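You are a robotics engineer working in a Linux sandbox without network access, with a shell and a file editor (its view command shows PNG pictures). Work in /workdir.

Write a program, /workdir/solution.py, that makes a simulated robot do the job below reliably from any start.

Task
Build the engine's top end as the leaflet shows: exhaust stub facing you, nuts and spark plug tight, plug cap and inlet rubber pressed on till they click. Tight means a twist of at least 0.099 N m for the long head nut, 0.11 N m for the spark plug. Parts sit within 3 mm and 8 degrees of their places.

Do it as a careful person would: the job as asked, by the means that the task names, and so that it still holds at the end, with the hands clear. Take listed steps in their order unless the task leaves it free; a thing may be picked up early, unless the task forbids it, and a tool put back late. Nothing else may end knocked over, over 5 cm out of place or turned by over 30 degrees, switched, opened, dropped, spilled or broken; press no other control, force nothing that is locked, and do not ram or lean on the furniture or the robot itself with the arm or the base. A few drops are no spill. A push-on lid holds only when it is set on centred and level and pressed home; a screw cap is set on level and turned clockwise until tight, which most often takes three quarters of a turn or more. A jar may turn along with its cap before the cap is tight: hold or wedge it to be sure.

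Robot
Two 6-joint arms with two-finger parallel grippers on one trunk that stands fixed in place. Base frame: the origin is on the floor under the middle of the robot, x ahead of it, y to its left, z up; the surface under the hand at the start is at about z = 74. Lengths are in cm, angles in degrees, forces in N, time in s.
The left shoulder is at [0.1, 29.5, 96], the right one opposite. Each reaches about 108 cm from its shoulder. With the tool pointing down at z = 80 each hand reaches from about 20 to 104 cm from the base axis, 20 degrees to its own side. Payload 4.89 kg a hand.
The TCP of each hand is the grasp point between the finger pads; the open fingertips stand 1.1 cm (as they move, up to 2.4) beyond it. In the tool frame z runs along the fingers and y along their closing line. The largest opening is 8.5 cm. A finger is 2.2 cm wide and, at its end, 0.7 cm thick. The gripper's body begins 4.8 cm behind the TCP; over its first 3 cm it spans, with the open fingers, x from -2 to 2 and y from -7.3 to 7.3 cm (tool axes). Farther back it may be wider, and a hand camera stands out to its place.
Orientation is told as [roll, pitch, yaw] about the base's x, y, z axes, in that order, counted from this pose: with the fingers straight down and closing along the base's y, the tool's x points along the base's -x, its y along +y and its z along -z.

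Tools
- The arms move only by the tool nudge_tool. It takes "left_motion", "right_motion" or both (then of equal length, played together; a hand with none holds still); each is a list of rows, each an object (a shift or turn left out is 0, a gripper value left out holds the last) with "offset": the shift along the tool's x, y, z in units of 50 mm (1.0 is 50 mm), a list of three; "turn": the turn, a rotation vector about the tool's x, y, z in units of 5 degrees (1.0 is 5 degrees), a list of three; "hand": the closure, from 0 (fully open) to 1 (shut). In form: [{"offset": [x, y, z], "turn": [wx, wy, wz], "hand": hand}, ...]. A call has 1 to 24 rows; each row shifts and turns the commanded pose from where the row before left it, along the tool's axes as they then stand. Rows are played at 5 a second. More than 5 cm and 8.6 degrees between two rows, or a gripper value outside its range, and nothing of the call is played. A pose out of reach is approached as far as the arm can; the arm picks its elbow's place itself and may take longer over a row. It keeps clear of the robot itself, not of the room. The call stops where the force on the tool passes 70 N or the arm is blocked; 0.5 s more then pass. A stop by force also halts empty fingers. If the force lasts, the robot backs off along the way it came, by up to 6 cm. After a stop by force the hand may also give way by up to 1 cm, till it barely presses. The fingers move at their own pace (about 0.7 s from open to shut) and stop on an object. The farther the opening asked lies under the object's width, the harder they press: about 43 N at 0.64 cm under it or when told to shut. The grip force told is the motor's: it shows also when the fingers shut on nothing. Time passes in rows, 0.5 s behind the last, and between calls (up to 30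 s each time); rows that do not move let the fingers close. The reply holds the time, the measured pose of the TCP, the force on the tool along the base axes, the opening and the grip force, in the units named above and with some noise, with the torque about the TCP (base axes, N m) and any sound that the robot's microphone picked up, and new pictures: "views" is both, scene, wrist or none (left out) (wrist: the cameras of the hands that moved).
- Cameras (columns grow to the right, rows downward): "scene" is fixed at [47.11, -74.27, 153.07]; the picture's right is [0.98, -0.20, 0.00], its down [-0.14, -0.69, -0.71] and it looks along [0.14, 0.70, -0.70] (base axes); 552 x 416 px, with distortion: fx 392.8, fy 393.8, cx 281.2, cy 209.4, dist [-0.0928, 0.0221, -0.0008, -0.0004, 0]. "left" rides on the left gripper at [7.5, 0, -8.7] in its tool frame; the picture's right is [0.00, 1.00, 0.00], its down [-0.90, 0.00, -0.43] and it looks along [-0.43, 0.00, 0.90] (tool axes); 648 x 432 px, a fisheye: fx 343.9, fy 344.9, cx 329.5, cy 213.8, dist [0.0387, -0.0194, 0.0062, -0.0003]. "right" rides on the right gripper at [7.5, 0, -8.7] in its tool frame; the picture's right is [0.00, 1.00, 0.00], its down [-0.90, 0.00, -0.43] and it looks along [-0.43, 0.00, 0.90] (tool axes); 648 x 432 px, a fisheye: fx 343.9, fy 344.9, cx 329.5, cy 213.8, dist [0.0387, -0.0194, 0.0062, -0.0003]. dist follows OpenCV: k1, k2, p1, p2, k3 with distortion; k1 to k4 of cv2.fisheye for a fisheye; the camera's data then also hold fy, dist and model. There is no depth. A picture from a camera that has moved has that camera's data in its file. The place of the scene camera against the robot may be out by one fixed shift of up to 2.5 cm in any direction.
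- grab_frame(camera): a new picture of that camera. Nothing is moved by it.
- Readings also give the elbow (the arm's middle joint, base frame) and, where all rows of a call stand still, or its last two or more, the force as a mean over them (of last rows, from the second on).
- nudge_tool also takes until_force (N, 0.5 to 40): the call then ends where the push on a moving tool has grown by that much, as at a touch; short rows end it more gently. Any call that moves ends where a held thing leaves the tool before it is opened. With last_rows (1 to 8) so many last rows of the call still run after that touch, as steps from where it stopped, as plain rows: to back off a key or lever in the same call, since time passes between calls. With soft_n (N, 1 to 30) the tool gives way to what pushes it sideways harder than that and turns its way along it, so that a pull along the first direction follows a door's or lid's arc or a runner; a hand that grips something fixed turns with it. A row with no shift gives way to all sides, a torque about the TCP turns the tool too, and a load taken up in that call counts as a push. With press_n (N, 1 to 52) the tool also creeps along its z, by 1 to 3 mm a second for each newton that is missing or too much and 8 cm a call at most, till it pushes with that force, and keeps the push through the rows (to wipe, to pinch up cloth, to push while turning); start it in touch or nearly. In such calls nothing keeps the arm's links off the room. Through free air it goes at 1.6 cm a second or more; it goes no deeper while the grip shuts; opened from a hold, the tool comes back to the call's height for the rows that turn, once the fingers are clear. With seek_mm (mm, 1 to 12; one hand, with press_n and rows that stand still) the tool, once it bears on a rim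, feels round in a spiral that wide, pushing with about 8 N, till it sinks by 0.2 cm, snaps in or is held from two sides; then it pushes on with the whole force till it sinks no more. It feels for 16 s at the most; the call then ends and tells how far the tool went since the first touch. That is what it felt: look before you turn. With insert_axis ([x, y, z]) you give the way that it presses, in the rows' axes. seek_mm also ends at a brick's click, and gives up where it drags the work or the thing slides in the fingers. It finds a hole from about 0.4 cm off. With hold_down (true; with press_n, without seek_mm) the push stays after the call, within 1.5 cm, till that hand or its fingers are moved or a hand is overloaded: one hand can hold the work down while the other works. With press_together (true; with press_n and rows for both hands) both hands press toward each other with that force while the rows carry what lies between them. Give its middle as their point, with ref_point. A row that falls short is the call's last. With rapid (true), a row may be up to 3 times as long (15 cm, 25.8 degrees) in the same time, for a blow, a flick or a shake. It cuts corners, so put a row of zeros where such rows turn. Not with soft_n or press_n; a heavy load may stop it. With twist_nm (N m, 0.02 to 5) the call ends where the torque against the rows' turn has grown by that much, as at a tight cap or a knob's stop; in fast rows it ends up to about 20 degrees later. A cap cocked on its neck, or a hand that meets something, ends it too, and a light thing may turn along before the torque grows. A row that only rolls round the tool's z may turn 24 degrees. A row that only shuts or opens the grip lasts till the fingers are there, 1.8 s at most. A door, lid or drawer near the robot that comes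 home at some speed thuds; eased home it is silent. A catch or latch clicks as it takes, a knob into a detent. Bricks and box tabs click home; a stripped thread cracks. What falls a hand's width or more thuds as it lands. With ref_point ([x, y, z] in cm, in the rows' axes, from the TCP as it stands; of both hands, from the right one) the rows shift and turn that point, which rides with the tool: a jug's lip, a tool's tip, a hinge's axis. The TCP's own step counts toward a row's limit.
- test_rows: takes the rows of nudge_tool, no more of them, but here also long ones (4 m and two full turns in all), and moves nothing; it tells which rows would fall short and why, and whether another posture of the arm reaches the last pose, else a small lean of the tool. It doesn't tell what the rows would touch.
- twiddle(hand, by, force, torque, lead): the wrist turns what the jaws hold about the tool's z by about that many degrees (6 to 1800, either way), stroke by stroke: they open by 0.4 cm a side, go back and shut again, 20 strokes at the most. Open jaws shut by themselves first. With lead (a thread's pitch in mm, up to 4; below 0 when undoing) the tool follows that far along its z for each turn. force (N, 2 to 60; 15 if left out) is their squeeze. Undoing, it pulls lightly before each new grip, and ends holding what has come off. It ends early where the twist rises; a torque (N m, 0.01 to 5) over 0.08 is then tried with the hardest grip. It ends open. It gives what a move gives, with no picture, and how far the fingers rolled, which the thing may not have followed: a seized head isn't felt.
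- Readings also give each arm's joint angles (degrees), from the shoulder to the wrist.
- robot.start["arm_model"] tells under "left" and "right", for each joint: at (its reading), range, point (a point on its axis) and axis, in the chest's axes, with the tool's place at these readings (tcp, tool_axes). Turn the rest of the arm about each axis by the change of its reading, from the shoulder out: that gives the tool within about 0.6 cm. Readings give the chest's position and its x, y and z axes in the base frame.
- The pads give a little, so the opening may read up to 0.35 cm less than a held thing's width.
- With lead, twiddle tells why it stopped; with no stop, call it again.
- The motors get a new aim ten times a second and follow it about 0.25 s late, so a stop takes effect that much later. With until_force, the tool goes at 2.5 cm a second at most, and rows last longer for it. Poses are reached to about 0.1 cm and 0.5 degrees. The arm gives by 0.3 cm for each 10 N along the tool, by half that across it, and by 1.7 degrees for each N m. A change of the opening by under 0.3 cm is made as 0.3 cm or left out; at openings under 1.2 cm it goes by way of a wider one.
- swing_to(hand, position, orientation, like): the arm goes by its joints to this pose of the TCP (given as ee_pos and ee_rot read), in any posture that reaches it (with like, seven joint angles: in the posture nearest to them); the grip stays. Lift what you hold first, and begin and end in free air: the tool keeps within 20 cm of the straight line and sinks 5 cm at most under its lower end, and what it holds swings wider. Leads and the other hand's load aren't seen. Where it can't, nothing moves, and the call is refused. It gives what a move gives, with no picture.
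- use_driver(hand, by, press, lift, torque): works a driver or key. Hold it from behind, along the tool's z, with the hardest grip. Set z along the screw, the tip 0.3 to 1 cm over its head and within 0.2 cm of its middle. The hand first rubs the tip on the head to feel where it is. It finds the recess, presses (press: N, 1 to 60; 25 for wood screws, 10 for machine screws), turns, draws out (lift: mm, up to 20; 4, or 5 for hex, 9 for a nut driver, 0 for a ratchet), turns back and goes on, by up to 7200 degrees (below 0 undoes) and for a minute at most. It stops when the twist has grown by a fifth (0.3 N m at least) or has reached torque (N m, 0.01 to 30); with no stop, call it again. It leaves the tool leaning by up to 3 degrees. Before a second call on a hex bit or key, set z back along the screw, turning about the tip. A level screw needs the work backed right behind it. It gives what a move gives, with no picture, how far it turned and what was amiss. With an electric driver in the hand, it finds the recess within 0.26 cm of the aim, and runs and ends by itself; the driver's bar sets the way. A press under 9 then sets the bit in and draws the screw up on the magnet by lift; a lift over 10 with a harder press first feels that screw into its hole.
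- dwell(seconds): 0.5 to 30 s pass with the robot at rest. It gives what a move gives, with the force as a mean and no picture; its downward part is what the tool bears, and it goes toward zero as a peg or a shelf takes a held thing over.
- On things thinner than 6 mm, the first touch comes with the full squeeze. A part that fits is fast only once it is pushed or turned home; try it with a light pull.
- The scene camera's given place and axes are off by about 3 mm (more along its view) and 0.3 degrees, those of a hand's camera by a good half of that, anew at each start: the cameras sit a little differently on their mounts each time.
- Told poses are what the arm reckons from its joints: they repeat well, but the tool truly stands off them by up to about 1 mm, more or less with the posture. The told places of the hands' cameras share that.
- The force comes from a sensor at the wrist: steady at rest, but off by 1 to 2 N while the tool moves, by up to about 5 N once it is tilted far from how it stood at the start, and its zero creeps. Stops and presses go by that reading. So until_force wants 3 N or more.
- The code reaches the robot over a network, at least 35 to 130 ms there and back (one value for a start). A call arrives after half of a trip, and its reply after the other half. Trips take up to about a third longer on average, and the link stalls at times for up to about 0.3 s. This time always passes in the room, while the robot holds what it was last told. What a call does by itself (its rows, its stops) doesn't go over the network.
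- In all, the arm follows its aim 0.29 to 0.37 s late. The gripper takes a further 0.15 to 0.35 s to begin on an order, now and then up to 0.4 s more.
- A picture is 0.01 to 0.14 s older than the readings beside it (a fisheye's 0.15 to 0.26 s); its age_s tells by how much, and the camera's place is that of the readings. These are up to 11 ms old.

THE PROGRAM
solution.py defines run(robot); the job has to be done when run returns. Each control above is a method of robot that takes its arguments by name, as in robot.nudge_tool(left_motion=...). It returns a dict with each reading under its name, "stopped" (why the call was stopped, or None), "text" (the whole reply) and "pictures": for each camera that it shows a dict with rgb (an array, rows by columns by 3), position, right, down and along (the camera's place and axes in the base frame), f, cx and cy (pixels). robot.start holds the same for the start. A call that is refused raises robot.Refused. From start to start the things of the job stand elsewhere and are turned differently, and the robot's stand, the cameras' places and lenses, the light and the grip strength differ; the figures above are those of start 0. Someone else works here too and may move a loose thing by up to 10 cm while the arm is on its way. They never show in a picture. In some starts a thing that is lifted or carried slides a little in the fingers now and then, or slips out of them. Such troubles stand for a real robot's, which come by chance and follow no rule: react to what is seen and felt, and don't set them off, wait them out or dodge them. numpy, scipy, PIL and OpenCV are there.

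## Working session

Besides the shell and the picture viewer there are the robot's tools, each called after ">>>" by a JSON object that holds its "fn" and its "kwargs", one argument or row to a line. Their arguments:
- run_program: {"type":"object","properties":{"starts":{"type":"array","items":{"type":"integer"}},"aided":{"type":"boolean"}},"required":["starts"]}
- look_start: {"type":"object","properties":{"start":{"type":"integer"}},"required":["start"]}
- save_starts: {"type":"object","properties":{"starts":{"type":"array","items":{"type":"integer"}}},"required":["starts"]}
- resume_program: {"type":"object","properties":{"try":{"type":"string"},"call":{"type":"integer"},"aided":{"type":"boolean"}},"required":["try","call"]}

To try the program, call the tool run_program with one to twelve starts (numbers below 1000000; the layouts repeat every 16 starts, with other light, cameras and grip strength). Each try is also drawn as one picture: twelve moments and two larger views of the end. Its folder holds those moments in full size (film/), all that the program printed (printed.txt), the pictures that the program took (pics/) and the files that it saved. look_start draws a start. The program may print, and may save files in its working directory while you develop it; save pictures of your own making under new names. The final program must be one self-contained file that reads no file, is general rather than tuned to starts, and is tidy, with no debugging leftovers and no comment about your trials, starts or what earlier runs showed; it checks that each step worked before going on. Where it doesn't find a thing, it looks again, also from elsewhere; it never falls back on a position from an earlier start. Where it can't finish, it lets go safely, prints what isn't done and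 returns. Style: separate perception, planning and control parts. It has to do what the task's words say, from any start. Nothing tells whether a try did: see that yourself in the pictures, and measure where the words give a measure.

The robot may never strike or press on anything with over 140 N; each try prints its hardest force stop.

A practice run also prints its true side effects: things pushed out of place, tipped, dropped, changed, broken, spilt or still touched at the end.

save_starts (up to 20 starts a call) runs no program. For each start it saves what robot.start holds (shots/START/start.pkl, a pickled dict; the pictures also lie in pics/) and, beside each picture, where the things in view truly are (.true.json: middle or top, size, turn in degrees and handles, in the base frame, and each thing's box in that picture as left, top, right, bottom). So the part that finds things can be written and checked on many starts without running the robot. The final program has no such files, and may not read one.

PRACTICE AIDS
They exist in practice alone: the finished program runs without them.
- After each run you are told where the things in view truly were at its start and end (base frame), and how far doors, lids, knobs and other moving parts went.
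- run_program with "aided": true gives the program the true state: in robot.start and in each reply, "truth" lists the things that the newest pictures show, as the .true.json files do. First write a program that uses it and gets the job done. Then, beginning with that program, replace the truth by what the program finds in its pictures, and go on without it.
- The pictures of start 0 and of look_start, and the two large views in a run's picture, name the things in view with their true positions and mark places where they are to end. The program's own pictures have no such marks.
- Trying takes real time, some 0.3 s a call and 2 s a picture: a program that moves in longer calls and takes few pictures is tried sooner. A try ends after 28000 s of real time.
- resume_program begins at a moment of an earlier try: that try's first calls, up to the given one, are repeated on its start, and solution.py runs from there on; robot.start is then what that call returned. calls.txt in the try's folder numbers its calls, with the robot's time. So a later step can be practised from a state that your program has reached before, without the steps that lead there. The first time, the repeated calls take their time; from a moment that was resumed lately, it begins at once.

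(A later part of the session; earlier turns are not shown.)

```bash
cd /workdir && cat src/c_fit.py src/d_find.py
```

```text
# ======================================================================================
# Perception: pictures, and fitting a shape's edges to them
# ======================================================================================

def sample(image, uv):
    """Bilinear values of an image at the pixels uv (any leading dimensions)."""
    flat = np.nan_to_num(uv, nan=-9.0).reshape(-1, 2).astype(np.float32)
    width = 1000
    padded = np.resize(flat, (-(-len(flat) // width), width, 2))
    values = cv2.remap(image, padded, None, cv2.INTER_LINEAR, borderMode=cv2.BORDER_REPLICATE)
    return values.reshape((-1,) + image.shape[2:])[:len(flat)].reshape(uv.shape[:-1] + image.shape[2:])


class View:
    """A fisheye picture with the pose of its camera (x right, y down, z ahead) and of the hand that bears it."""

    def __init__(self, picture, camera, tool, width):
        self.rgb = np.asarray(picture['rgb'], np.float32)
        self.focal = np.array([picture['f'], picture['fy']], float)
        self.centre = np.array([picture['cx'], picture['cy']], float)
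        self.distortion = np.array(picture['dist'], float)[:4]
        self.camera, self.tool, self.width = camera, tool, round(width, 1)
        self.eye = camera[:3, 3]
        self.size = np.array(self.rgb.shape[1::-1])
        self.smooth = cv2.GaussianBlur(self.rgb, (0, 0), 0.7)
        self.cache = {}

    def project(self, points):
        local = (points - self.eye) @ self.camera[:3, :3]
        radius = np.maximum(np.hypot(local[..., 0], local[..., 1]), 1e-9)
        theta = np.minimum(np.arctan2(radius, local[..., 2]), 1.5)
        k, t = self.distortion, theta * theta
        bent = theta * (1 + t * (k[0] + t * (k[1] + t * (k[2] + t * k[3]))))
        return local[..., :2] * (bent / radius)[..., None] * self.focal + self.centre

    def rays(self, uv):
        xy = (np.asarray(uv, float) - self.centre) / self.focal
        bent = np.maximum(np.linalg.norm(xy, axis=-1, keepdims=True), 1e-9)
        theta, k = bent, self.distortion
        for _ in range(5):
            t = theta * theta
            theta = bent / (1 + t * (k[0] + t * (k[1] + t * (k[2] + t * k[3]))))
        return np.concatenate([xy / bent * np.sin(theta), np.cos(theta)], -1) @ self.camera[:3, :3].T

    def on_level(self, uv, z):
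        rays = self.rays(uv)
        return self.eye + rays * (z - self.eye[2]) / np.minimum(rays[..., 2:], -1e-3)

    def inside(self, uv, margin=4):
        return np.all((uv >= margin) & (uv <= self.size - 1 - margin), -1)

    def shades(self, uv):
        """Light, red and yellow of each pixel, as log ratios to the greyish colour that prevails at the pixels uv."""
        logs = np.log(self.smooth + 10)
        some = sample(logs, uv)
        middle = np.median(some[np.argsort(np.ptp(some, axis=1))[:len(some) // 2 + 1]], 0)
        for _ in range(3):
            middle = np.median(some[np.argsort(np.ptp(some - middle, axis=1))[:len(some) // 2 + 1]], 0)
        return (logs - middle) @ np.array([[1 / 3, 1, 0.5], [1 / 3, -1, 0.5], [1 / 3, 0, -1]], np.float32)

    def behind_hand(self, points, grown=0.1):
        to_tool = inverse(self.tool)
        return hand_shape(self.width).hides(apply(to_tool, points), apply(to_tool, self.eye), grown)

    def covered_by(self, placed):
        """A mask of the pixels that these (shape, pose) pairs cover."""
        mask = np.zeros(self.rgb.shape[:2], np.uint8)
        for shape, place in placed:
            for solid in shape.solids:
                points = apply(place, solid.wire)
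                points = points[unit(points - self.eye) @ self.camera[:3, 2] > 0.15]
                if len(points) > 2:
                    hull = cv2.convexHull(np.round(8 * self.project(points)).astype(np.int32))
                    cv2.fillConvexPoly(mask, hull, 1, shift=3)
        return mask


@dataclass
class Fit:
    pose: np.ndarray
    support: float
    count: int
    spread: np.ndarray = None


class EdgeFitter:
    """Finds the pose of a shape from its edges in some views.

    `tint` weighs red, green and blue into the channel in which the shape's tones hold.
    `others` are (shape, pose) pairs that may hide it. With `riding`, poses count from each view's tool.
    """

    def __init__(self, shape, views, tint=(0.33, 0.34, 0.33), others=(), creases=True, riding=False, hand=True):
        self.shape, self.views, self.others = shape, views, others
        self.tint, self.creases, self.riding, self.hand = np.array(tint, np.float32), creases, riding, hand

    def edges(self, view, place):
        """The visible edge points (in the shape's frame), their normals in the picture and their tones."""
        place = view.tool @ place if self.riding else place
        points, tangents, outward, tones = self.shape.edges_seen_from(apply(inverse(place), view.eye), self.creases)
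        world = apply(place, points)
        uv = view.project(world)
        along = view.project(apply(place, points + 0.02 * tangents)) - uv
        out = view.project(apply(place, points + 0.02 * outward)) - uv
        normals = unit(along[:, ::-1] * [1, -1])
        normals *= np.where(np.sum(normals * out, 1) < 0, -1, 1)[:, None]
        scale = 0.02 * view.focal[0] / np.linalg.norm(world - view.eye, axis=1)
        keep = view.inside(uv) & (np.linalg.norm(along, axis=1) > 0.2 * scale)
        if self.hand:
            keep &= ~view.behind_hand(world)
        for shape, where in self.others:
            back = inverse(where)
            keep[keep] = ~shape.hides(apply(back, world[keep]), apply(back, view.eye))
        return points[keep], normals[keep], tones[keep]

    def strength(self, change, tones):
        """How much a colour change per pixel (outward) looks like an edge of these tones."""
        signed = np.maximum(-tones * (change @ self.tint), 0)
        return np.where(tones == 0, np.sqrt(np.mean(change ** 2, -1)), signed)

    def search(self, starts, offsets, blur=1.5, keep=1):
        """The best-looking poses among `starts` each moved by each of `offsets`, as (score, pose)."""
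        found = []
        for place in starts:
            total, count = np.zeros(len(offsets)), 0
            for view in self.views:
                points, normals, tones = self.edges(view, place)
                if not len(points):
                    continue
                thin = max(1, len(points) // 150)
                points, normals, tones = points[::thin], normals[::thin], tones[::thin]
                if blur not in view.cache:
                    view.cache[blur] = cv2.GaussianBlur(view.rgb, (0, 0), blur)
                trial = apply(place, points) + offsets[:, None]
                uv = view.project(apply(view.tool, trial) if self.riding else trial)
                change = sample(view.cache[blur], uv + blur * normals) - sample(view.cache[blur], uv - blur * normals)
                strength = self.strength(change, tones)
                total += np.sum(strength / (strength + 25), 1)
                count += len(points)
            best = int(np.argmax(total))
            found.append((total[best] / (count + 10), moved(place, offsets[best])))
        return sorted(found, key=lambda f: -f[0])[:keep]

    def match(self, view, uv, normals, tones, reach):
        """Distance to the likeliest edge along each normal, and that edge's strength."""
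        steps = np.arange(-reach - 1.5, reach + 1.6, 0.5)
        line = uv[:, None] + steps[:, None] * normals[:, None]
        beside = normals[:, None, ::-1] * [1, -1]
        profile = sum(sample(view.smooth, line + k * beside) for k in (-1, 0, 1)) / 3
        strength = self.strength(profile[:, 2:] - profile[:, :-2], tones[:, None])
        steps = steps[2:-2]
        before, middle, after = strength[:, :-2], strength[:, 1:-1], strength[:, 2:]
        merit = np.where((middle >= before) & (middle > after), middle / (middle + 12), 0) * np.exp(-0.7 * (steps / reach) ** 2)
        best = np.argmax(merit, 1)
        pick = np.arange(len(uv)), best
        bend = np.minimum(before[pick] - 2 * middle[pick] + after[pick], -1e-6)
        distance = steps[best] + 0.25 * np.clip((before[pick] - after[pick]) / bend, -1, 1)
        return distance, np.where(merit[pick] > 0, middle[pick], 0)

    def refine(self, place, freedom, reaches=(5, 4, 3, 2, 2, 1.5), about=None):
        """Least squares on edge distances. freedom: how far the pose may be off, in x, y, z and about them."""
        freedom = np.maximum(np.asarray(freedom, float), 1e-4) * np.r_[1, 1, 1, np.radians([1, 1, 1])]
        prior, total = np.diag(freedom ** -2.0), np.zeros(6)
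        support, count, information = 0.0, 0, prior
        for reach in reaches:
            pivot = place[:3, 3] if about is None else about
            slopes, distances, strengths = [np.zeros((0, 6))], [np.zeros(0)], [np.zeros(0)]
            for view in self.views:
                points, normals, tones = self.edges(view, place)
                if not len(points):
                    continue
                frame = view.tool if self.riding else np.eye(4)
                points = apply(place, points)
                uv = view.project(apply(frame, points))
                distance, strength = self.match(view, uv, normals, tones, reach)
                slope = np.stack([np.sum((view.project(apply(frame, points + 1e-3 * e)) - uv) * normals, 1) * 1e3
                                  for e in (X, Y, Z)], 1)
                slopes.append(np.c_[slope, np.cross(points - pivot, slope)])
                distances.append(distance)
                strengths.append(strength)
            slope, distance, strength = np.vstack(slopes), np.concatenate(distances), np.concatenate(strengths)
            step = np.zeros(6)
            for _ in range(4):
                weight = strength ** 2 / (strength ** 2 + 36) / (1 + ((distance - slope @ step) / (0.3 * reach)) ** 2) ** 2
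                information = prior + (slope.T * weight) @ slope
                step = np.linalg.solve(information, (slope.T * weight) @ distance - prior @ total)
            total += step
            spin = pose(axes=Rotation.from_rotvec(step[3:]).as_matrix())
            place = pose(pivot + step[:3]) @ spin @ pose(-pivot) @ place
            count = len(distance)
            support = float(np.sum((np.abs(distance - slope @ step) < 1.0) & (strength > 3)) / (count + 5))
        return Fit(place, support, count, np.sqrt(np.diag(np.linalg.inv(information))))


# ======================================================================================
# Perception: finding the things of the job
# ======================================================================================

def measure_mount(views):
    """The camera's pose in the tool frame, from pictures that show the fully open fingers."""
    fitter = EdgeFitter(open_pad_edges(), views, riding=True, hand=False)
    rough = fitter.search([np.eye(4)], lattice(0.5, 0.05, (-0.4, -0.2, 0, 0.2, 0.4)), 1.0)[0][1]
    fit = fitter.refine(rough, (0.3, 0.3, 0.3, 0.15, 0.15, 0.15), (3, 2, 2, 1.5), about=CAMERA_MOUNT[:3, 3])
    return inverse(fit.pose) @ inverse(views[0].tool) @ views[0].camera


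@dataclass(eq=False)
class Thing:
    kind: Kind
    pose: np.ndarray
    belief: float = 1.0
    fitted: bool = False

    @property
    def middle(self):
        return apply(self.pose, (0, 0, self.kind.height / 2))


class World:
    """What is known of the table and the things on it."""

    def __init__(self, table):
        self.table, self.things = table, []

    def loose(self, kind):
        return [thing for thing in self.things if thing.kind is kind and not thing.fitted]

    def placed(self, without=()):
        return [(thing.kind.shape, thing.pose) for thing in self.things if thing not in without]

    def relief(self, without=()):
        """All that may hide a thing which lies on the table or on a slab."""
        return [(thing.kind.shape.relief if thing.kind in (ENGINE, BOARD, RACK) else thing.kind.shape, thing.pose)
                for thing in self.things if thing not in without]

    def floor(self, spots):
        """The height of the table, or of the slab on it, at these spots (x, y)."""
        spots = np.asarray(spots, float)[..., :2]
        heights = np.full(spots.shape[:-1], self.table)
        for thing in self.things:
            if thing.kind in (ENGINE, BOARD, RACK):
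                local = (spots - thing.pose[:2, 3]) @ thing.pose[:2, :2]
                on = np.all((local > thing.kind.patch.min(0)) & (local < thing.kind.patch.max(0)), -1)
                heights = np.where(on, self.table + thing.kind.patch_height, heights)
        return heights


class Mosaic:
    """Views laid onto a level grid, in which patches of a kind's colour are looked for."""

    STEP = 0.25

    def __init__(self, views, low, high, table):
        self.views = views
        self.grid = np.stack(np.meshgrid(*(np.arange(a, b, self.STEP) for a, b in zip(low, high)), indexing='ij'), -1)
        self.hands = [view.covered_by([(hand_shape(view.width), view.tool)]) for view in views]
        around = pose(np.r_[np.add(low, high) / 2, table])
        self.shades = []
        for view, hand in zip(views, self.hands):
            uv = view.project(apply(around, lattice(45, 1.5)))
            uv = uv[view.inside(uv) & (sample(hand, uv) == 0)]
            self.shades.append(view.shades(np.r_[uv, [view.centre]]))

    def layer(self, cue, heights, hiders):
        """The cue's mean over the views at these heights, and how well each cell is seen (0 to 1)."""
        points = np.dstack([self.grid, np.broadcast_to(heights, self.grid.shape[:2])])
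        total, seen = 0.0, 1e-6
        for view, hand, shades in zip(self.views, self.hands, self.shades):
            clear = 1 - cv2.dilate(hand | view.covered_by(hiders), np.ones((3, 3))).astype(np.float32)
            uv = view.project(points)
            weight = sample(clear, uv) * view.inside(uv) * (2000 / np.sum((points - view.eye) ** 2, -1)) ** 1.5
            total = total + weight * sample(cue(*shades.transpose(2, 0, 1)).astype(np.float32), uv)
            seen = seen + weight
        return (total / seen).astype(np.float32), (seen / (seen + 0.3)).astype(np.float32)

    def patches(self, kind, heights, hiders, most):
        """Where the kind's patch stands out most from its surroundings, as (contrast, x, y, yaw)."""
        layer, seen = self.layer(kind.cue, heights + kind.patch_height, hiders)
        size = np.linalg.norm(kind.patch, axis=1).max()
        moat = round(0.45 * kind.radius / self.STEP)
        rim = moat + int(np.clip(0.6 * size, 0.75, 1.75) / self.STEP)
        half = int(size / self.STEP) + rim + 1
        bearings = np.degrees(np.arctan2(*np.mgrid[-half:half + 1, -half:half + 1]))
        bands = [np.abs(wrap(bearings - a, 180)) < 23 for a in (0, 45, 90, 135)] if kind.yaws is ROUND else [1]

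        def mean(kernel, slack):
            kernel = kernel / kernel.sum()
            return cv2.filter2D(layer * seen, -1, kernel) / (cv2.filter2D(seen, -1, kernel) + slack)
        contrasts = []
        for yaw in kind.yaws:
            corners = kind.patch @ turn(Z, yaw)[:2, :2].T / self.STEP + half
            inside = cv2.fillConvexPoly(np.zeros(bearings.shape, np.float32), np.round(8 * corners[:, ::-1]).astype(np.int32), 1, shift=3)
            away = ndimage.distance_transform_edt(1 - inside)
            around = ((away > moat + 0.2) & (away < rim + 0.2)).astype(np.float32)
            contrasts.append(mean(inside, 0.15) - np.max([mean(around * band, 0.01) for band in bands], 0))
        best, turned = np.max(contrasts, 0), np.take(kind.yaws, np.argmax(contrasts, 0))
        tops = (best == ndimage.maximum_filter(best, int(max(size, 1.2) / self.STEP) * 2 - 1)) & (best > 0.04)
        return sorted(zip(best[tops], *self.grid[tops].T, turned[tops]), reverse=True)[:most]


def rests(kind, world, x, y, yaw):
    """For each way in which a thing may rest on a level floor, its poses with its patch at x, y and turned by yaw."""
    floor = float(world.floor((x, y)))
    if not kind.radius:
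        heights = [world.table] if kind.height == 0 else [floor] + [world.table + RAIL_TOP] * (kind.height < 0.5)
        return [[upright((x, y, z), yaw + a) for z in heights for a in np.arange(0, kind.period, 90 if kind.yaws is SQUARE else 360)]]
    turns = range(0, 180, 20) if kind.yaws is ROUND else (-12, 0, 12)
    ends = (0, 180) if kind in (PLUG, CAP) else (0,)
    on_side = [upright((x, y, floor), yaw + a + end) @ lying(kind.height, kind.radius) for a in turns for end in ends]
    on_end = [upright((x, y, floor), a) for a in np.arange(0, kind.period, 20)]
    return [on_side] if kind is PLUG else [on_side, on_end]


def views_of(point, views, hiders, most):
    """The nearest views that show a point."""
    def shows(view):
        spot = np.array([point])
        return (view.inside(view.project(spot), 15)[0] and not view.behind_hand(spot)[0]
                and not any(shape.hides(apply(inverse(place), spot), apply(inverse(place), view.eye))[0] for shape, place in hiders))
    return sorted(filter(shows, views), key=lambda view: np.linalg.norm(view.eye - point))[:most]


def best_fit(fitter, starts, reach, freedom, heights=(0.0,)):
    """The best fit that grows from any of the starting poses, each of which may be off by `reach`."""
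    pixel = np.mean([np.linalg.norm(view.eye - (view.tool @ starts[0] if fitter.riding else starts[0])[:3, 3]) / view.focal[0]
                     for view in fitter.views])
    blur = 1.5 if reach < 20 * pixel else 3.0
    rough = fitter.search(starts, lattice(reach, max(1.4 * blur * pixel, reach / 14), heights), blur, keep=3)
    return max((fitter.refine(place, freedom) for score, place in rough if score > 0.8 * rough[0][0] - 1e-9),
               key=lambda fit: fit.support)


def leanings(kind, place):
    """A pose tipped about its middle, a little and a little more, to all sides."""
    middle = pose(apply(place, (0, 0, kind.height / 2)))
    ways = range(0, 360, 45) if place[2, 2] > 0.7 else (heading(place[:3, 2]) + a for a in (90, 270))
    return [place] + [middle @ turn(level(way), lean) @ inverse(middle) @ place for way in ways for lean in (11, 23)]


def fit_loose(kind, views, world, spot, reach, hiders):
    """Fits a thing that rests near spot (x, y, yaw): on a level floor, or leaning if that suits the pictures better."""
    fitter = EdgeFitter(kind.shape, views, kind.tint, hiders)
    fits = [best_fit(fitter, starts, reach, (0.5, 0.5, 0.03, 0.3, 0.3, 8)) for starts in rests(kind, world, *spot)]
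    best = max(fits, key=lambda fit: fit.support)
    if kind.radius and best.support < 0.85:
        leaning = max((best_fit(fitter, leanings(kind, fit.pose), 0.6, (0.5, 0.5, 0.4, 8, 8, 8), (-0.6, -0.3, 0, 0.3, 0.6))
                       for fit in fits), key=lambda fit: fit.support)
        if leaning.support > best.support + 0.1 and leaning.pose[2, 3] > world.table:
            return leaning
    return best


def detect(kind, mosaic, world, most):
    """Things that may be of this kind and are not known yet, the likeliest first."""
    ignored = [thing for thing in world.things if thing.kind in (BOARD, RACK) and kind.height < 0.5]
    hiders = world.relief(ignored)
    heights = world.floor(mosaic.grid) if kind.radius else world.table + (RAIL_TOP if kind.height == 0.2 else 0)
    things = []
    for contrast, x, y, yaw in mosaic.patches(kind, heights, hiders, most):
        views = views_of((x, y, world.floor((x, y)) + kind.patch_height + 0.3), mosaic.views, hiders, 4)
        if views:
            fit = fit_loose(kind, views, world, (x, y, yaw), {ENGINE: 5, LEAFLET: 8}.get(kind, 1.2), hiders)
            thing = Thing(kind, fit.pose, contrast * fit.support)
            thing.dbg = contrast, fit.support
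            if all(shape.distance(apply(inverse(place), [thing.middle]))[0] > 0.7 * kind.radius or not kind.radius for shape, place in hiders):
                things.append(thing)
    return sorted(things, key=lambda thing: -thing.belief)
```

```bash
cd /workdir && cat src/e_plan1.py src/e_plan2_sight.py src/e_plan3_grasp.py src/f_control.py
```

```text
# ======================================================================================
# Planning: the arms' kinematics, and ways that keep clear of things
# ======================================================================================

def swept_angle(start, end, axis):
    return np.arctan2(np.sum(np.cross(start, end) * axis, -1), np.sum(start * end, -1))


class Kinematics:
    """An arm whose joints 2 to 4 are parallel, in the posture family (elbow up) in which it starts."""

    MARGINS = np.array([5, 5, 8, 6, 6, 3])

    def __init__(self, model, chest):
        real = [i for i, (low, high) in enumerate(model['range']) if high > low]
        self.real = real
        self.rest = np.array(model['at'], float)[real]
        self.low, self.high = np.array(model['range'], float)[real].T
        self.points = apply(chest, np.array(model['point'])[real])
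        self.axes = unit(np.array(model['axis'])[real] @ chest[:3, :3].T)
        self.tool = chest @ pose(model['tcp'], nearest_rotation(np.array(model['tool_axes']).T))
        self.wrist = self.points[5] + self.axes[5] * ((self.points[4] - self.points[5]) @ self.axes[5])
        elbow, forearm_end, knuckle = self.points[2:5]
        spheres = [(1, *(self.points[1] + k * (elbow - self.points[0])), 7.0) for k in (0.5, 0.75, 1)]
        spheres += [(2, *(elbow + k * (forearm_end - elbow)), 5.5) for k in np.linspace(0, 1, 8)]
        spheres += [(3, *((forearm_end + knuckle) / 2), 5.5), (3, *knuckle, 6.0), (4, *((knuckle + self.wrist) / 2), 5.0),
                    (4, *self.wrist, 6.0), (4, *(self.wrist + 5 * self.tool[:3, 2]), 4.8)]
        self.spheres = np.array(spheres)

    def links(self, joints):
        """How each link has moved from where it was at the start, for rows of joint angles."""
        angles = np.radians(np.atleast_2d(joints) - self.rest)
        motion, motions = np.eye(4), []
        for point, axis, angle in zip(self.points, self.axes, angles.T):
            step = np.tile(np.eye(4), (len(angle), 1, 1))
            step[:, :3, :3] = Rotation.from_rotvec(angle[:, None] * axis).as_matrix()
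            step[:, :3, 3] = point - step[:, :3, :3] @ point
            motion = motion @ step
            motions.append(motion)
        return np.stack(motions, 1)

    def tools(self, joints):
        return self.links(joints)[:, 5] @ self.tool

    def body(self, joints, hand):
        """Centres and radii of spheres that cover the arm and the spheres `hand` on its tool."""
        links = self.links(joints)
        frames = np.concatenate([links[:, self.spheres[:, 0].astype(int)],
                                 np.repeat(links[:, 5:] @ self.tool, len(hand), 1)], 1)
        spheres = np.vstack([self.spheres[:, 1:], hand])
        return np.einsum('nsij,sj->nsi', frames[..., :3, :3], spheres[:, :3]) + frames[..., :3, 3], spheres[:, 3]

    def solve(self, tools):
        """Joint angles for each tool pose; a row of NaN where the arm does not get there."""
        tools = np.concatenate([self.tool[None], np.reshape(tools, (-1, 4, 4))])
        across, along = tools[:, :3, 0], tools[:, :3, 2]
        wrist = tools[:, :3, :3] @ apply(inverse(self.tool), self.wrist) + tools[:, :3, 3] - self.points[0]
        bearing = np.arctan2(wrist[:, 1], wrist[:, 0])
        side = np.sign(np.cross(wrist[0], self.axes[1])[2])
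        with np.errstate(invalid='ignore'):
            slew = bearing + side * np.arccos(wrist[0] @ self.axes[1] / np.hypot(wrist[:, 0], wrist[:, 1]))
            normal = np.c_[np.cos(slew), np.sin(slew), np.zeros(len(slew))]
            link = self.wrist - self.points[4]
            fifth = unit(np.cross(normal, along))
            fifth *= np.sign(fifth[0] @ link)

            def in_plane(vectors):
                return np.sum(vectors * np.cross(Z, normal), 1) + 1j * vectors[..., 2]
            reach = in_plane(wrist - np.linalg.norm(link) * fifth)
            upper = in_plane(self.points[2] - self.points[0])[0]
            fore = reach[0] - upper
            bend = np.arccos((abs(reach) ** 2 - abs(upper) ** 2 - abs(fore) ** 2) / (2 * abs(upper * fore)))
            bend = np.sign(np.angle(fore / upper)) * (bend - bend[0])
            lift = np.angle(reach / (upper + fore * np.exp(1j * bend)))
            angles = np.c_[slew, lift, bend, np.angle(in_plane(fifth)) - lift - bend,
                           swept_angle(normal, along, fifth), swept_angle(fifth, across, along)]
            senses = np.sign(np.sum(self.axes * [Z, normal[0], normal[0], normal[0], fifth[0], along[0]], 1))
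            middle = (self.low + self.high) / 2
            joints = middle + wrap(self.rest + np.degrees(angles[1:] - angles[0]) * senses - middle)
            good = np.all((joints >= self.low + self.MARGINS) & (joints <= self.high - self.MARGINS), 1)
            good &= np.abs(np.sum(normal * along, 1))[1:] < 0.95
        return np.where(good[:, None], joints, np.nan)


class Obstacles:
    """The table, things given as (shape, pose), and spheres."""

    def __init__(self, table, things, centres=np.zeros((0, 3)), radii=np.zeros(0)):
        self.table, self.things, self.centres, self.radii = table, things, centres, radii

    def clearance(self, centres, radii, enough=4.0):
        """For each row of spheres, its least distance from anything, up to `enough`."""
        least = np.minimum((centres[..., 2] - radii - self.table).min(1), enough)
        for shape, place in self.things:
            least = np.minimum(least, (shape.distance(apply(inverse(place), centres), radii + enough) - radii).min(1))
        for centre, radius in zip(self.centres, self.radii):
            least = np.minimum(least, (np.linalg.norm(centres - centre, axis=-1) - radii).min(1) - radius)
        return least


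class Planner:
    """Plans for one arm, whose tool carries the spheres `hand`, among obstacles."""

    def __init__(self, kinematics, hand, obstacles):
        self.kinematics, self.hand, self.obstacles = kinematics, hand, obstacles

    def clearance(self, joints):
        joints = np.atleast_2d(joints)
        result = np.full(len(joints), -np.inf)
        reached = ~np.isnan(joints).any(1)
        if reached.any():
            result[reached] = self.obstacles.clearance(*self.kinematics.body(joints[reached], self.hand))
        return result

    def room_at(self, tools):
        """The clearance at each tool pose; minus infinity out of reach."""
        return self.clearance(self.kinematics.solve(tools))

    def room_along(self, tools):
        """The least clearance along a run of tool poses that the joints can follow without a jump."""
        joints = self.kinematics.solve(tools)
        if np.isnan(joints).any() or np.abs(np.diff(joints, axis=0)).max(initial=0) > 60:
            return -np.inf
        return float(self.clearance(joints).min())

    def free(self, start, end, margins):
        """Whether the straight way between two postures keeps margins that grow from both ends on."""
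        count = int(np.abs((end - start) * [1.5, 1.3, 1, 0.6, 0.5, 0.2]).max() / 1.5) + 2
        joints = np.linspace(start, end, count)
        tips = self.kinematics.tools(joints)[:, :3, 3]
        wanted = np.minimum.reduce([np.full(count, 3.0),
                                    margins[0] + 0.25 * np.linalg.norm(tips - tips[0], axis=1),
                                    margins[1] + 0.25 * np.linalg.norm(tips - tips[-1], axis=1)])
        return bool(np.all(self.clearance(joints) >= wanted - 0.05))

    def route(self, start, end):
        """Postures from start to end with free straight ways between them, or None."""
        first, last = np.minimum(self.clearance([start, end]), 3.0) * [0.8, 0.8] - 0.05
        if self.free(start, end, (first, last)):
            return [start, end]
        exits = self.detours(start, first)
        entries = self.detours(end, last)
        for out, back in sorted(itertools.product(exits, entries), key=lambda pair: self.length(start, *pair, end))[:150]:
            if self.free(out, back, (first if out is start else 3.0, last if back is end else 3.0)):
                return [start] + [q for q in (out, back) if q is not start and q is not end] + [end]
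        return None

    def detours(self, joints, margin):
        """The posture itself, and freely reached postures above it and nearer to the arm's base."""
        tool = self.kinematics.tools(joints)[0]
        inward = unit((self.kinematics.points[0] - tool[:3, 3]) * [1, 1, 0])
        offsets = [up * Z + back * inward + aside * np.cross(Z, inward)
                   for up in (0, 8, 16, 26, 36) for back in (0, 8, 18, 30) for aside in (-12, 0, 12)]
        trials = self.kinematics.solve([moved(tool, offset) for offset in offsets])
        trials = trials[self.clearance(trials) >= 3.0]
        return [joints] + [q for q in trials if self.free(joints, q, (margin, 3.0))]

    @staticmethod
    def length(*postures):
        return float(np.linalg.norm(np.diff(postures, axis=0) * [1.5, 1.3, 1, 0.6, 0.5, 0.3], axis=1).sum())


# ======================================================================================
# Planning: where to look from
# ======================================================================================

def camera_poses(eyes, target, aside=6.0):
    """Camera poses at each eye, in every roll, with the target a little off the middle, away from the fingers."""
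    cameras = []
    for eye in eyes:
        ahead = unit(target - eye)
        for roll in range(0, 360, 30):
            right = unit(np.cross(level(roll), ahead))
            cameras.append(pose(eye, np.c_[right, np.cross(ahead, right), ahead]))
    return np.array(cameras) @ turn(X, -aside)


def vantages(planner, mount, joints, target, eyes, costs, hiders=()):
    """Tool poses from which the camera has a free sight of the target, the handiest first."""
    eyes, costs = np.asarray(eyes), np.asarray(costs, float)
    rim = target + np.r_[[np.zeros(3)], np.c_[circle(0.9, corners=4), np.zeros(4)]]
    costs = costs + [3 * np.mean(np.any([np.zeros(len(rim), bool)] + [
        shape.hides(apply(inverse(place), rim), apply(inverse(place), eye)) for shape, place in hiders], 0)) for eye in eyes]
    tools = camera_poses(eyes, target) @ inverse(mount)
    postures = planner.kinematics.solve(tools)
    costs = np.repeat(costs, len(tools) // len(eyes)) + np.array([planner.length(joints, q) for q in postures]) / 200
    order = [i for i in np.argsort(costs) if np.isfinite(costs[i])]
    for first in range(0, len(order), 40):
        batch = order[first:first + 40]
        yield from (tools[i] for i, room in zip(batch, planner.clearance(postures[batch])) if room >= 2.0)


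# ======================================================================================
# Planning: how to take a part, set it in its place and turn it
# ======================================================================================

@dataclass(frozen=True)
class Handle:
    """Where the fingers close on a part that stands upright."""
    width: float          # what the jaws close on
    height: float         # the spot between the pads ...
    depth: float          # ... and how far below it the fingers may reach
    leans: tuple          # how the fingers may lean about their closing line
    aside: float = 0.0    # a part with a bore is taken by its wall, this far from its middle
    bare: float = 0.0     # taken from the side, this much of its foot stays clear of the fingers
    squeeze: float = 0.0  # the opening asked for


HANDLES = {RUBBER: Handle(3.56, 2.1, 0.9, (0, 15, 30), bare=0.6, squeeze=3.15),
           DOWEL: Handle(1.12, 1.1, 0.85, (24, 32, 0), bare=-0.3),
           GREEN: Handle(2.23, 0.1, 0.3, (0,), aside=3.27),
           BARREL: Handle(2.77, 6.2, 0.9, (0, 10), aside=3.42),
           COPPER: Handle(1.94, 0.1, 0.27, (0,), aside=3.03),
           HEAD: Handle(2.81, 2.05, 0.62, (0, 10, 20)),
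           WASHER: Handle(1.6, 0.1, 0.27, (0,)),
           NUT: Handle(1.4, 2.1, 1.1, (0, 15, 30), bare=0.75),
           PLUG: Handle(1.12, 4.0, 1.1, (0, 15, 30), bare=2.9),
           CAP: Handle(2.0, 3.3, 1.3, (0, 15, 30), bare=1.5)}


@dataclass
class Grip:
    part: np.ndarray        # the part's pose, or one that looks the same
    tool: np.ndarray
    width: float
    cost: float
    direct: bool = True     # whether the part can go to its place in this grip
    opening: float = 0.0
    back: np.ndarray = None  # the direction from which the hand comes

    @property
    def hold(self):
        return inverse(self.tool) @ self.part


def pinch(frame, lean, depth, width):
    """The tool closing along the frame's y on its origin, the lowest corner of the fingers `depth` below that."""
    sine, cosine = math.sin(math.radians(abs(lean))), math.cos(math.radians(lean))
    beside = min(1.1, 0.5 * depth / max(sine, 1e-6))
    beyond = (depth - beside * sine) / cosine
    return frame @ DOWN @ turn(Y, lean) @ shift(x=math.copysign(1.1 - beside, lean), z=beyond - fingertip(width))


def both_ways(leans):
    return sorted({sign * lean for lean in leans for sign in (-1, 1)})


def standing_grips(kind, part, floor):
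    handle = HANDLES[kind]
    depth = handle.depth if kind.radius else min(handle.depth, max(part[2, 3] - floor, 0) + handle.height - 0.02)
    step = 90 if handle.aside else 180 if kind is HEAD else 15
    for yaw, side, lean in itertools.product(range(0, 360, step), both_ways([handle.aside]), both_ways(handle.leans)):
        frame = part @ turn(Z, yaw) @ shift(0, side, handle.height)
        cost = 0.1 * handle.leans.index(abs(lean)) + 0.05 * (lean < 0) + 2 * abs(frame[2, 1])
        yield Grip(part, pinch(frame, lean, depth, handle.width), handle.width, cost)


def lying_grips(kind, part):
    """Grips from the side that lean toward the part's top, and grips by its ends, which only serve to move it."""
    handle, axis = HANDLES[kind], part[:3, 2]
    depth = min(kind.radius - 0.12, 1.3)
    for roll, sense, lean in itertools.product((0, -20, 20), (-1, 1), (30, 40, 20, 10, 50)):
        frame = pose(part[:3, 3], np.c_[sense * axis, unit(np.cross(Z, sense * axis)), unit(Z - axis[2] * axis)])
        tool = pinch(frame @ turn(X, roll), sense * lean, depth, handle.width)
        corners = apply(inverse(part) @ tool, [(x, 0, fingertip(handle.width)) for x in (-1.1, 1.1)])
        cost = abs(roll) / 50 + abs(lean - 33) / 60 + 0.35 * (sense > 0)
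        yield Grip(part, moved(tool, (handle.bare - corners[:, 2].min()) * axis), handle.width, cost)
    for sense, lean in itertools.product((-1, 1), both_ways((0, 15, 30, 45))):
        across = unit(np.cross(sense * axis, Z))
        frame = pose(part[:3, 3] + kind.height / 2 * axis, np.c_[across, sense * axis, np.cross(across, sense * axis)])
        yield Grip(part, pinch(frame, lean, depth, kind.height), kind.height, 1 + abs(lean) / 100, direct=False)


def grips_of(thing, floor):
    """The ways to take a thing, the best first. A plain tube may go on with either end."""
    kind, parts = thing.kind, [thing.pose]
    if kind in (RUBBER, DOWEL, NUT):
        parts.append(thing.pose @ shift(z=kind.height) @ turn(X, 180))
    grips = []
    for part in parts:
        if part[2, 2] > 0.7:
            grips += standing_grips(kind, part, floor)
        elif part[2, 2] > -0.7:
            grips += lying_grips(kind, part)
    return sorted(grips, key=lambda grip: grip.cost)


def way_out(tool, back, length=5.0):
    """Tool poses that rise a little and then draw back."""
    return [moved(tool, offset) for offset in (0 * Z, 0.5 * Z, *(0.8 * Z + k * length * back for k in (0, 0.3, 0.6, 1)))]


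def rooms_along(planner, ways):
    """The clearance at each pose of some ways of equal length; minus infinity where the joints can't follow."""
    ways = np.asarray(ways)
    joints = planner.kinematics.solve(ways).reshape(*ways.shape[:2], -1)
    with np.errstate(invalid='ignore'):
        joints[~(np.abs(np.diff(joints, axis=1)).max((1, 2)) < 60)] = np.nan
    return planner.clearance(joints.reshape(-1, 6)).reshape(ways.shape[:2]), joints


def strain(joints):
    """A cost for a posture in which the arm is nearly stretched out."""
    return max(0.0, 1 - joints[2] / 40)


def clear_grips(planner_for, grips, joints):
    """Those of the grips that the hand can come to, each with its opening and way, the best first.

    planner_for(widths, small) gives a planner for these openings among the large things, or among the small ones.
    """
    found = []
    for width, play in itertools.product({grip.width for grip in grips}, (1.4, 0.8)):
        options = [replace(grip, opening=min(width + play, FULL_OPENING), back=back) for grip in grips if grip.width == width
                   for back in ([Z] if grip.tool[2, 2] < -0.99 else [Z, -grip.tool[:3, 2]])]
        ways = [way_out(grip.tool, grip.back) for grip in options]
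        rooms, postures = rooms_along(planner_for((width, options[0].opening), False), ways)
        good = np.flatnonzero(rooms.min(1) > -0.06)
        if len(good):
            crowding = rooms_along(planner_for((options[0].opening,), True), np.take(ways, good, 0))[0].min(1)
            for i, beside in zip(good, crowding):
                options[i].cost += (2 * max(0, 0.5 - rooms[i, 1:].min()) + 0.5 * (rooms[i, 0] < 0) + 0.3 * (play < 1)
                                    + 1.5 * ramp(-beside, -0.4, 0.2) + 0.5 * strain(postures[i, 0])
                                    + Planner.length(joints, postures[i, -1]) / 1500)
                found.append(options[i])
    return sorted(found, key=lambda grip: grip.cost)


@dataclass
class Setting:
    frame: np.ndarray   # the part's pose on the crankcase, at height 0
    opening: float
    back: np.ndarray
    cost: float

    def tool(self, engine, height, hold):
        return moved(engine @ self.frame, height * Z) @ inverse(hold)


HOVER = 2.0


def settings_for(planner_for, place, engine, hold, width, joints):
    """The ways in which a held part can be lowered into its place and let go, the best first."""
    kind = place.kind
    tips = [(0, 0)] + [(way, lean) for lean in {WASHER: (6, 12), COPPER: (3,), GREEN: (3,)}.get(kind, ()) for way in range(-45, 46, 45)]
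    frames = [(shift(*place.spot) @ turn(level(way + 270), lean) @ turn(Z, yaw), lean / 12)
              for way, lean in tips for yaw in np.arange(0, 360, 15 if kind.period < 90 else kind.period)]
    opening = width + (1.3 if HANDLES[kind].aside or kind is RUBBER else 0.9)
    options, ways = [], []
    for frame, cost in frames:
        setting = Setting(frame, opening, Z, cost)
        down = [setting.tool(engine, height, hold) for height in np.linspace(place.entry + HOVER, place.release, 5)]
        for back in [Z] + ([-down[-1][:3, 2]] if kind.radius else []):
            options.append(replace(setting, back=back))
            ways.append(down + [moved(down[-1], k * back) for k in (1.5, 3, 5)])
    rooms, postures = rooms_along(planner_for((width, opening), False), ways)
    found = []
    for setting, room, posture in zip(options, rooms, postures):
        if room.min() > -0.06:
            setting.cost += (2 * max(0, 0.5 - room.min()) + 0.1 * max(0, 1.5 - room[-1]) + 0.5 * strain(posture[0])
                             + Planner.length(joints, posture[0]) / 1000)
            found.append(setting)
    return sorted(found, key=lambda setting: setting.cost)


def rests_in_hand(kind, hold, spot):
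    """Poses in which a held part could be set down at a spot, with the hand above it."""
    along = hold[:3, :3].T @ Z
    if along[2] < -0.8 and kind is not PLUG:
        return [upright(spot, yaw) for yaw in range(0, 360, 30)]
    level_line = hold[:3, :3].T @ Y
    roll = heading(along) if abs(level_line[2]) > 0.7 else heading(np.cross(level_line, Z) * np.sign(np.cross(level_line, Z) @ along))
    return [upright(spot, yaw) @ lying(kind.height, kind.radius) @ turn(Z, -roll) for yaw in range(0, 360, 30)]


@dataclass
class Stroke:
    """The way of the fingers round a screwed part: from `start`, clockwise by `sweep`."""
    grip: np.ndarray
    start: float
    sweep: float
    cost: float

    def tool(self, foot, angle):
        return foot @ turn(Z, self.start - angle) @ self.grip


def strokes_for(planner, foot, travel, height, depth, width, joints):
    """The strokes that can turn a part whose foot is at `foot` and will sink by `travel`, the best first."""
    options = [Stroke(pinch(shift(z=height), lean, depth, width), start, sweep, abs(lean) / 40 + (120 - sweep) / 60)
               for lean in both_ways((0, 14, 22, 30)) for sweep in (120, 60) for start in range(0, 360, 15)]
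    ways = [[stroke.tool(moved(foot, -travel * Z), share * stroke.sweep) for share in np.linspace(0, 1, 9)]
            + [stroke.tool(foot, share * stroke.sweep) for share in np.linspace(1, 0, 5)]
            + [moved(stroke.tool(foot, 0), k * Z) for k in (2, 4.5)] for stroke in options]
    rooms, postures = rooms_along(planner, ways)
    found = []
    for stroke, room, posture in zip(options, rooms, postures):
        if room.min() > 0.0:
            stroke.cost += (2 * max(0, 0.4 - room.min()) + 1.5 * max(map(strain, posture[:14]))
                            + Planner.length(joints, posture[-1]) / 1000)
            found.append(stroke)
    return sorted(found, key=lambda stroke: stroke.cost)


def load_spheres(kind, hold):
    """Spheres in the tool frame that cover a held part."""
    low, high = kind.shape.box
    radius = min(0.7, kind.height / 2 + 0.2)
    spans = [np.linspace(a + 0.5 * radius, b - 0.5 * radius, math.ceil((b - a) / 2.4) + 1) for a, b in zip(low, high)]
    points = apply(hold, list(itertools.product(*spans)))
    return np.c_[points, np.full(len(points), radius)]


# ======================================================================================
# Control: the link to the robot, and one arm with its gripper and camera
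# ======================================================================================

class Setback(Exception):
    """A step did not go as it was meant to."""


class Link:
    """Calls the robot and keeps its newest readings."""

    def __init__(self, robot):
        self.robot, self.readings = robot, dict(robot.start)

    def call(self, name, **arguments):
        try:
            reply = getattr(self.robot, name)(**arguments)
        except self.robot.Refused as refusal:
            raise Setback(f'{name} was refused: {refusal}') from None
        self.readings.update(reply)
        return reply


class Arm:
    ROWS = 24

    def __init__(self, link, side):
        self.link, self.side = link, side
        start = link.readings
        chest = pose(start['chest position'], np.array(start['chest axes']).T)
        self.kinematics = Kinematics(start['arm_model'][side], chest)
        self.mount = CAMERA_MOUNT
        self.aim = self.tool
        self.load = None

    def reading(self, name):
        return np.array(self.link.readings[f'{self.side}_{name}'], float)

    @property
    def tool(self):
        spin = Rotation.from_euler('xyz', self.reading('ee_rot'), degrees=True).as_matrix()
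        return pose(self.reading('ee_pos'), spin) @ DOWN

    @property
    def joints(self):
        return self.reading('joint angles')[self.kinematics.real]

    @property
    def width(self):
        return float(self.reading('width'))

    @property
    def force(self):
        return self.reading('contact_force')

    @staticmethod
    def closure(width):
        return float(np.interp(width, [0, 0.83, 1.73, 2.52, 4.25, 6.44, 8.53], [1, 0.9, 0.8, 0.7, 0.5, 0.25, 0]))

    def rows(self, tools):
        rows, last = [], self.aim
        for tool in tools:
            step = inverse(last) @ tool
            spin = Rotation.from_matrix(step[:3, :3]).as_rotvec(degrees=True)
            rows.append({'offset': (step[:3, 3] / 5).tolist(), 'turn': (spin / 5).tolist()})
            last = tool
        return rows

    def play(self, rows, **options):
        """Plays rows until they are through or the robot stops; gives the last reply."""
        reply = None
        for first in range(0, len(rows), self.ROWS):
            batch = rows[first:first + self.ROWS]
            reply = self.link.call('nudge_tool', **{f'{self.side}_motion': batch}, **options)
            for row in batch:
                spin = Rotation.from_rotvec(5 * np.array(row.get('turn', (0, 0, 0))), degrees=True).as_matrix()
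                self.aim = self.aim @ pose(5 * np.array(row.get('offset', (0, 0, 0))), spin)
            distance, angle = gap(self.aim, self.tool)
            astray = reply['stopped'] or 'press_n' in options or distance > 0.2 or angle > 1
            self.aim = blend(self.aim, self.tool, 1.0 if astray else 0.3)
            if reply['stopped']:
                break
        return reply

    def steps_to(self, start, target, step, spin=7.5):
        distance, angle = gap(start, target)
        count = max(1, math.ceil(distance / step), math.ceil(angle / spin))
        return [blend(start, target, (k + 1) / count) for k in range(count)]

    def slide(self, target, step=2.0, width=None, **options):
        """Goes straight to a pose; gives the reply."""
        rows = self.rows(self.steps_to(self.aim, target, step))
        if width is not None:
            rows[0]['hand'] = self.closure(width)
        return self.play(rows, **options)

    def settle(self, target, within=0.06, tries=2):
        """Comes down onto a pose anew until the joints, which stick a little, leave the tool close to it."""
        for _ in range(tries):
            if flat_distance(self.tool[:3, 3], target[:3, 3]) < within and gap(self.tool, target)[0] < 0.12:
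                break
            self.play(self.rows(self.steps_to(self.aim, moved(target, 0.4 * Z), 1.0) + [target]))

    def follow(self, route, target, width=None):
        """Goes through the postures of a route, coming to rest at each, and on to the pose `target`."""
        tools = [self.aim]
        for start, end in zip(route, route[1:]):
            fine = self.kinematics.tools(np.linspace(start, end, 60))
            distance, angle = np.sum([gap(a, b) for a, b in zip(fine, fine[1:])], 0)
            count = math.ceil(max(distance / 3.6, angle / 6.5, np.abs(end - start)[:3].max() / 6)) + 1
            shares = np.cumsum(np.r_[0.5, np.ones(count - 1), 0.5]) / count
            for tool in self.kinematics.tools(start + shares[:, None] * (end - start)):
                tools += self.steps_to(tools[-1], tool, 4.8, 8.4)
        rows = self.rows(tools[1:] + self.steps_to(tools[-1], target, 4.8, 8.4))
        if width is not None:
            rows[0]['hand'] = self.closure(width)
        reply = self.play(rows)
        if reply['stopped'] or gap(self.tool, target)[0] > 1.5:
            raise Setback(f'the {self.side} arm did not get through ({reply["stopped"]})')

    def set_width(self, width):
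        return self.play([{'hand': self.closure(width)}, {}])

    def wait(self, seconds=0.5):
        return self.link.call('dwell', seconds=seconds)

    def look(self):
        """A picture taken at rest."""
        self.wait()
        picture = self.link.call('grab_frame', camera=self.side)['pictures'][self.side]
        axes = nearest_rotation(np.array([picture['right'], picture['down'], picture['along']]).T)
        tool = pose(self.reading('ee_pos'), axes @ CAMERA_MOUNT[:3, :3].T)
        return View(picture, tool @ self.mount, tool, self.width)
```

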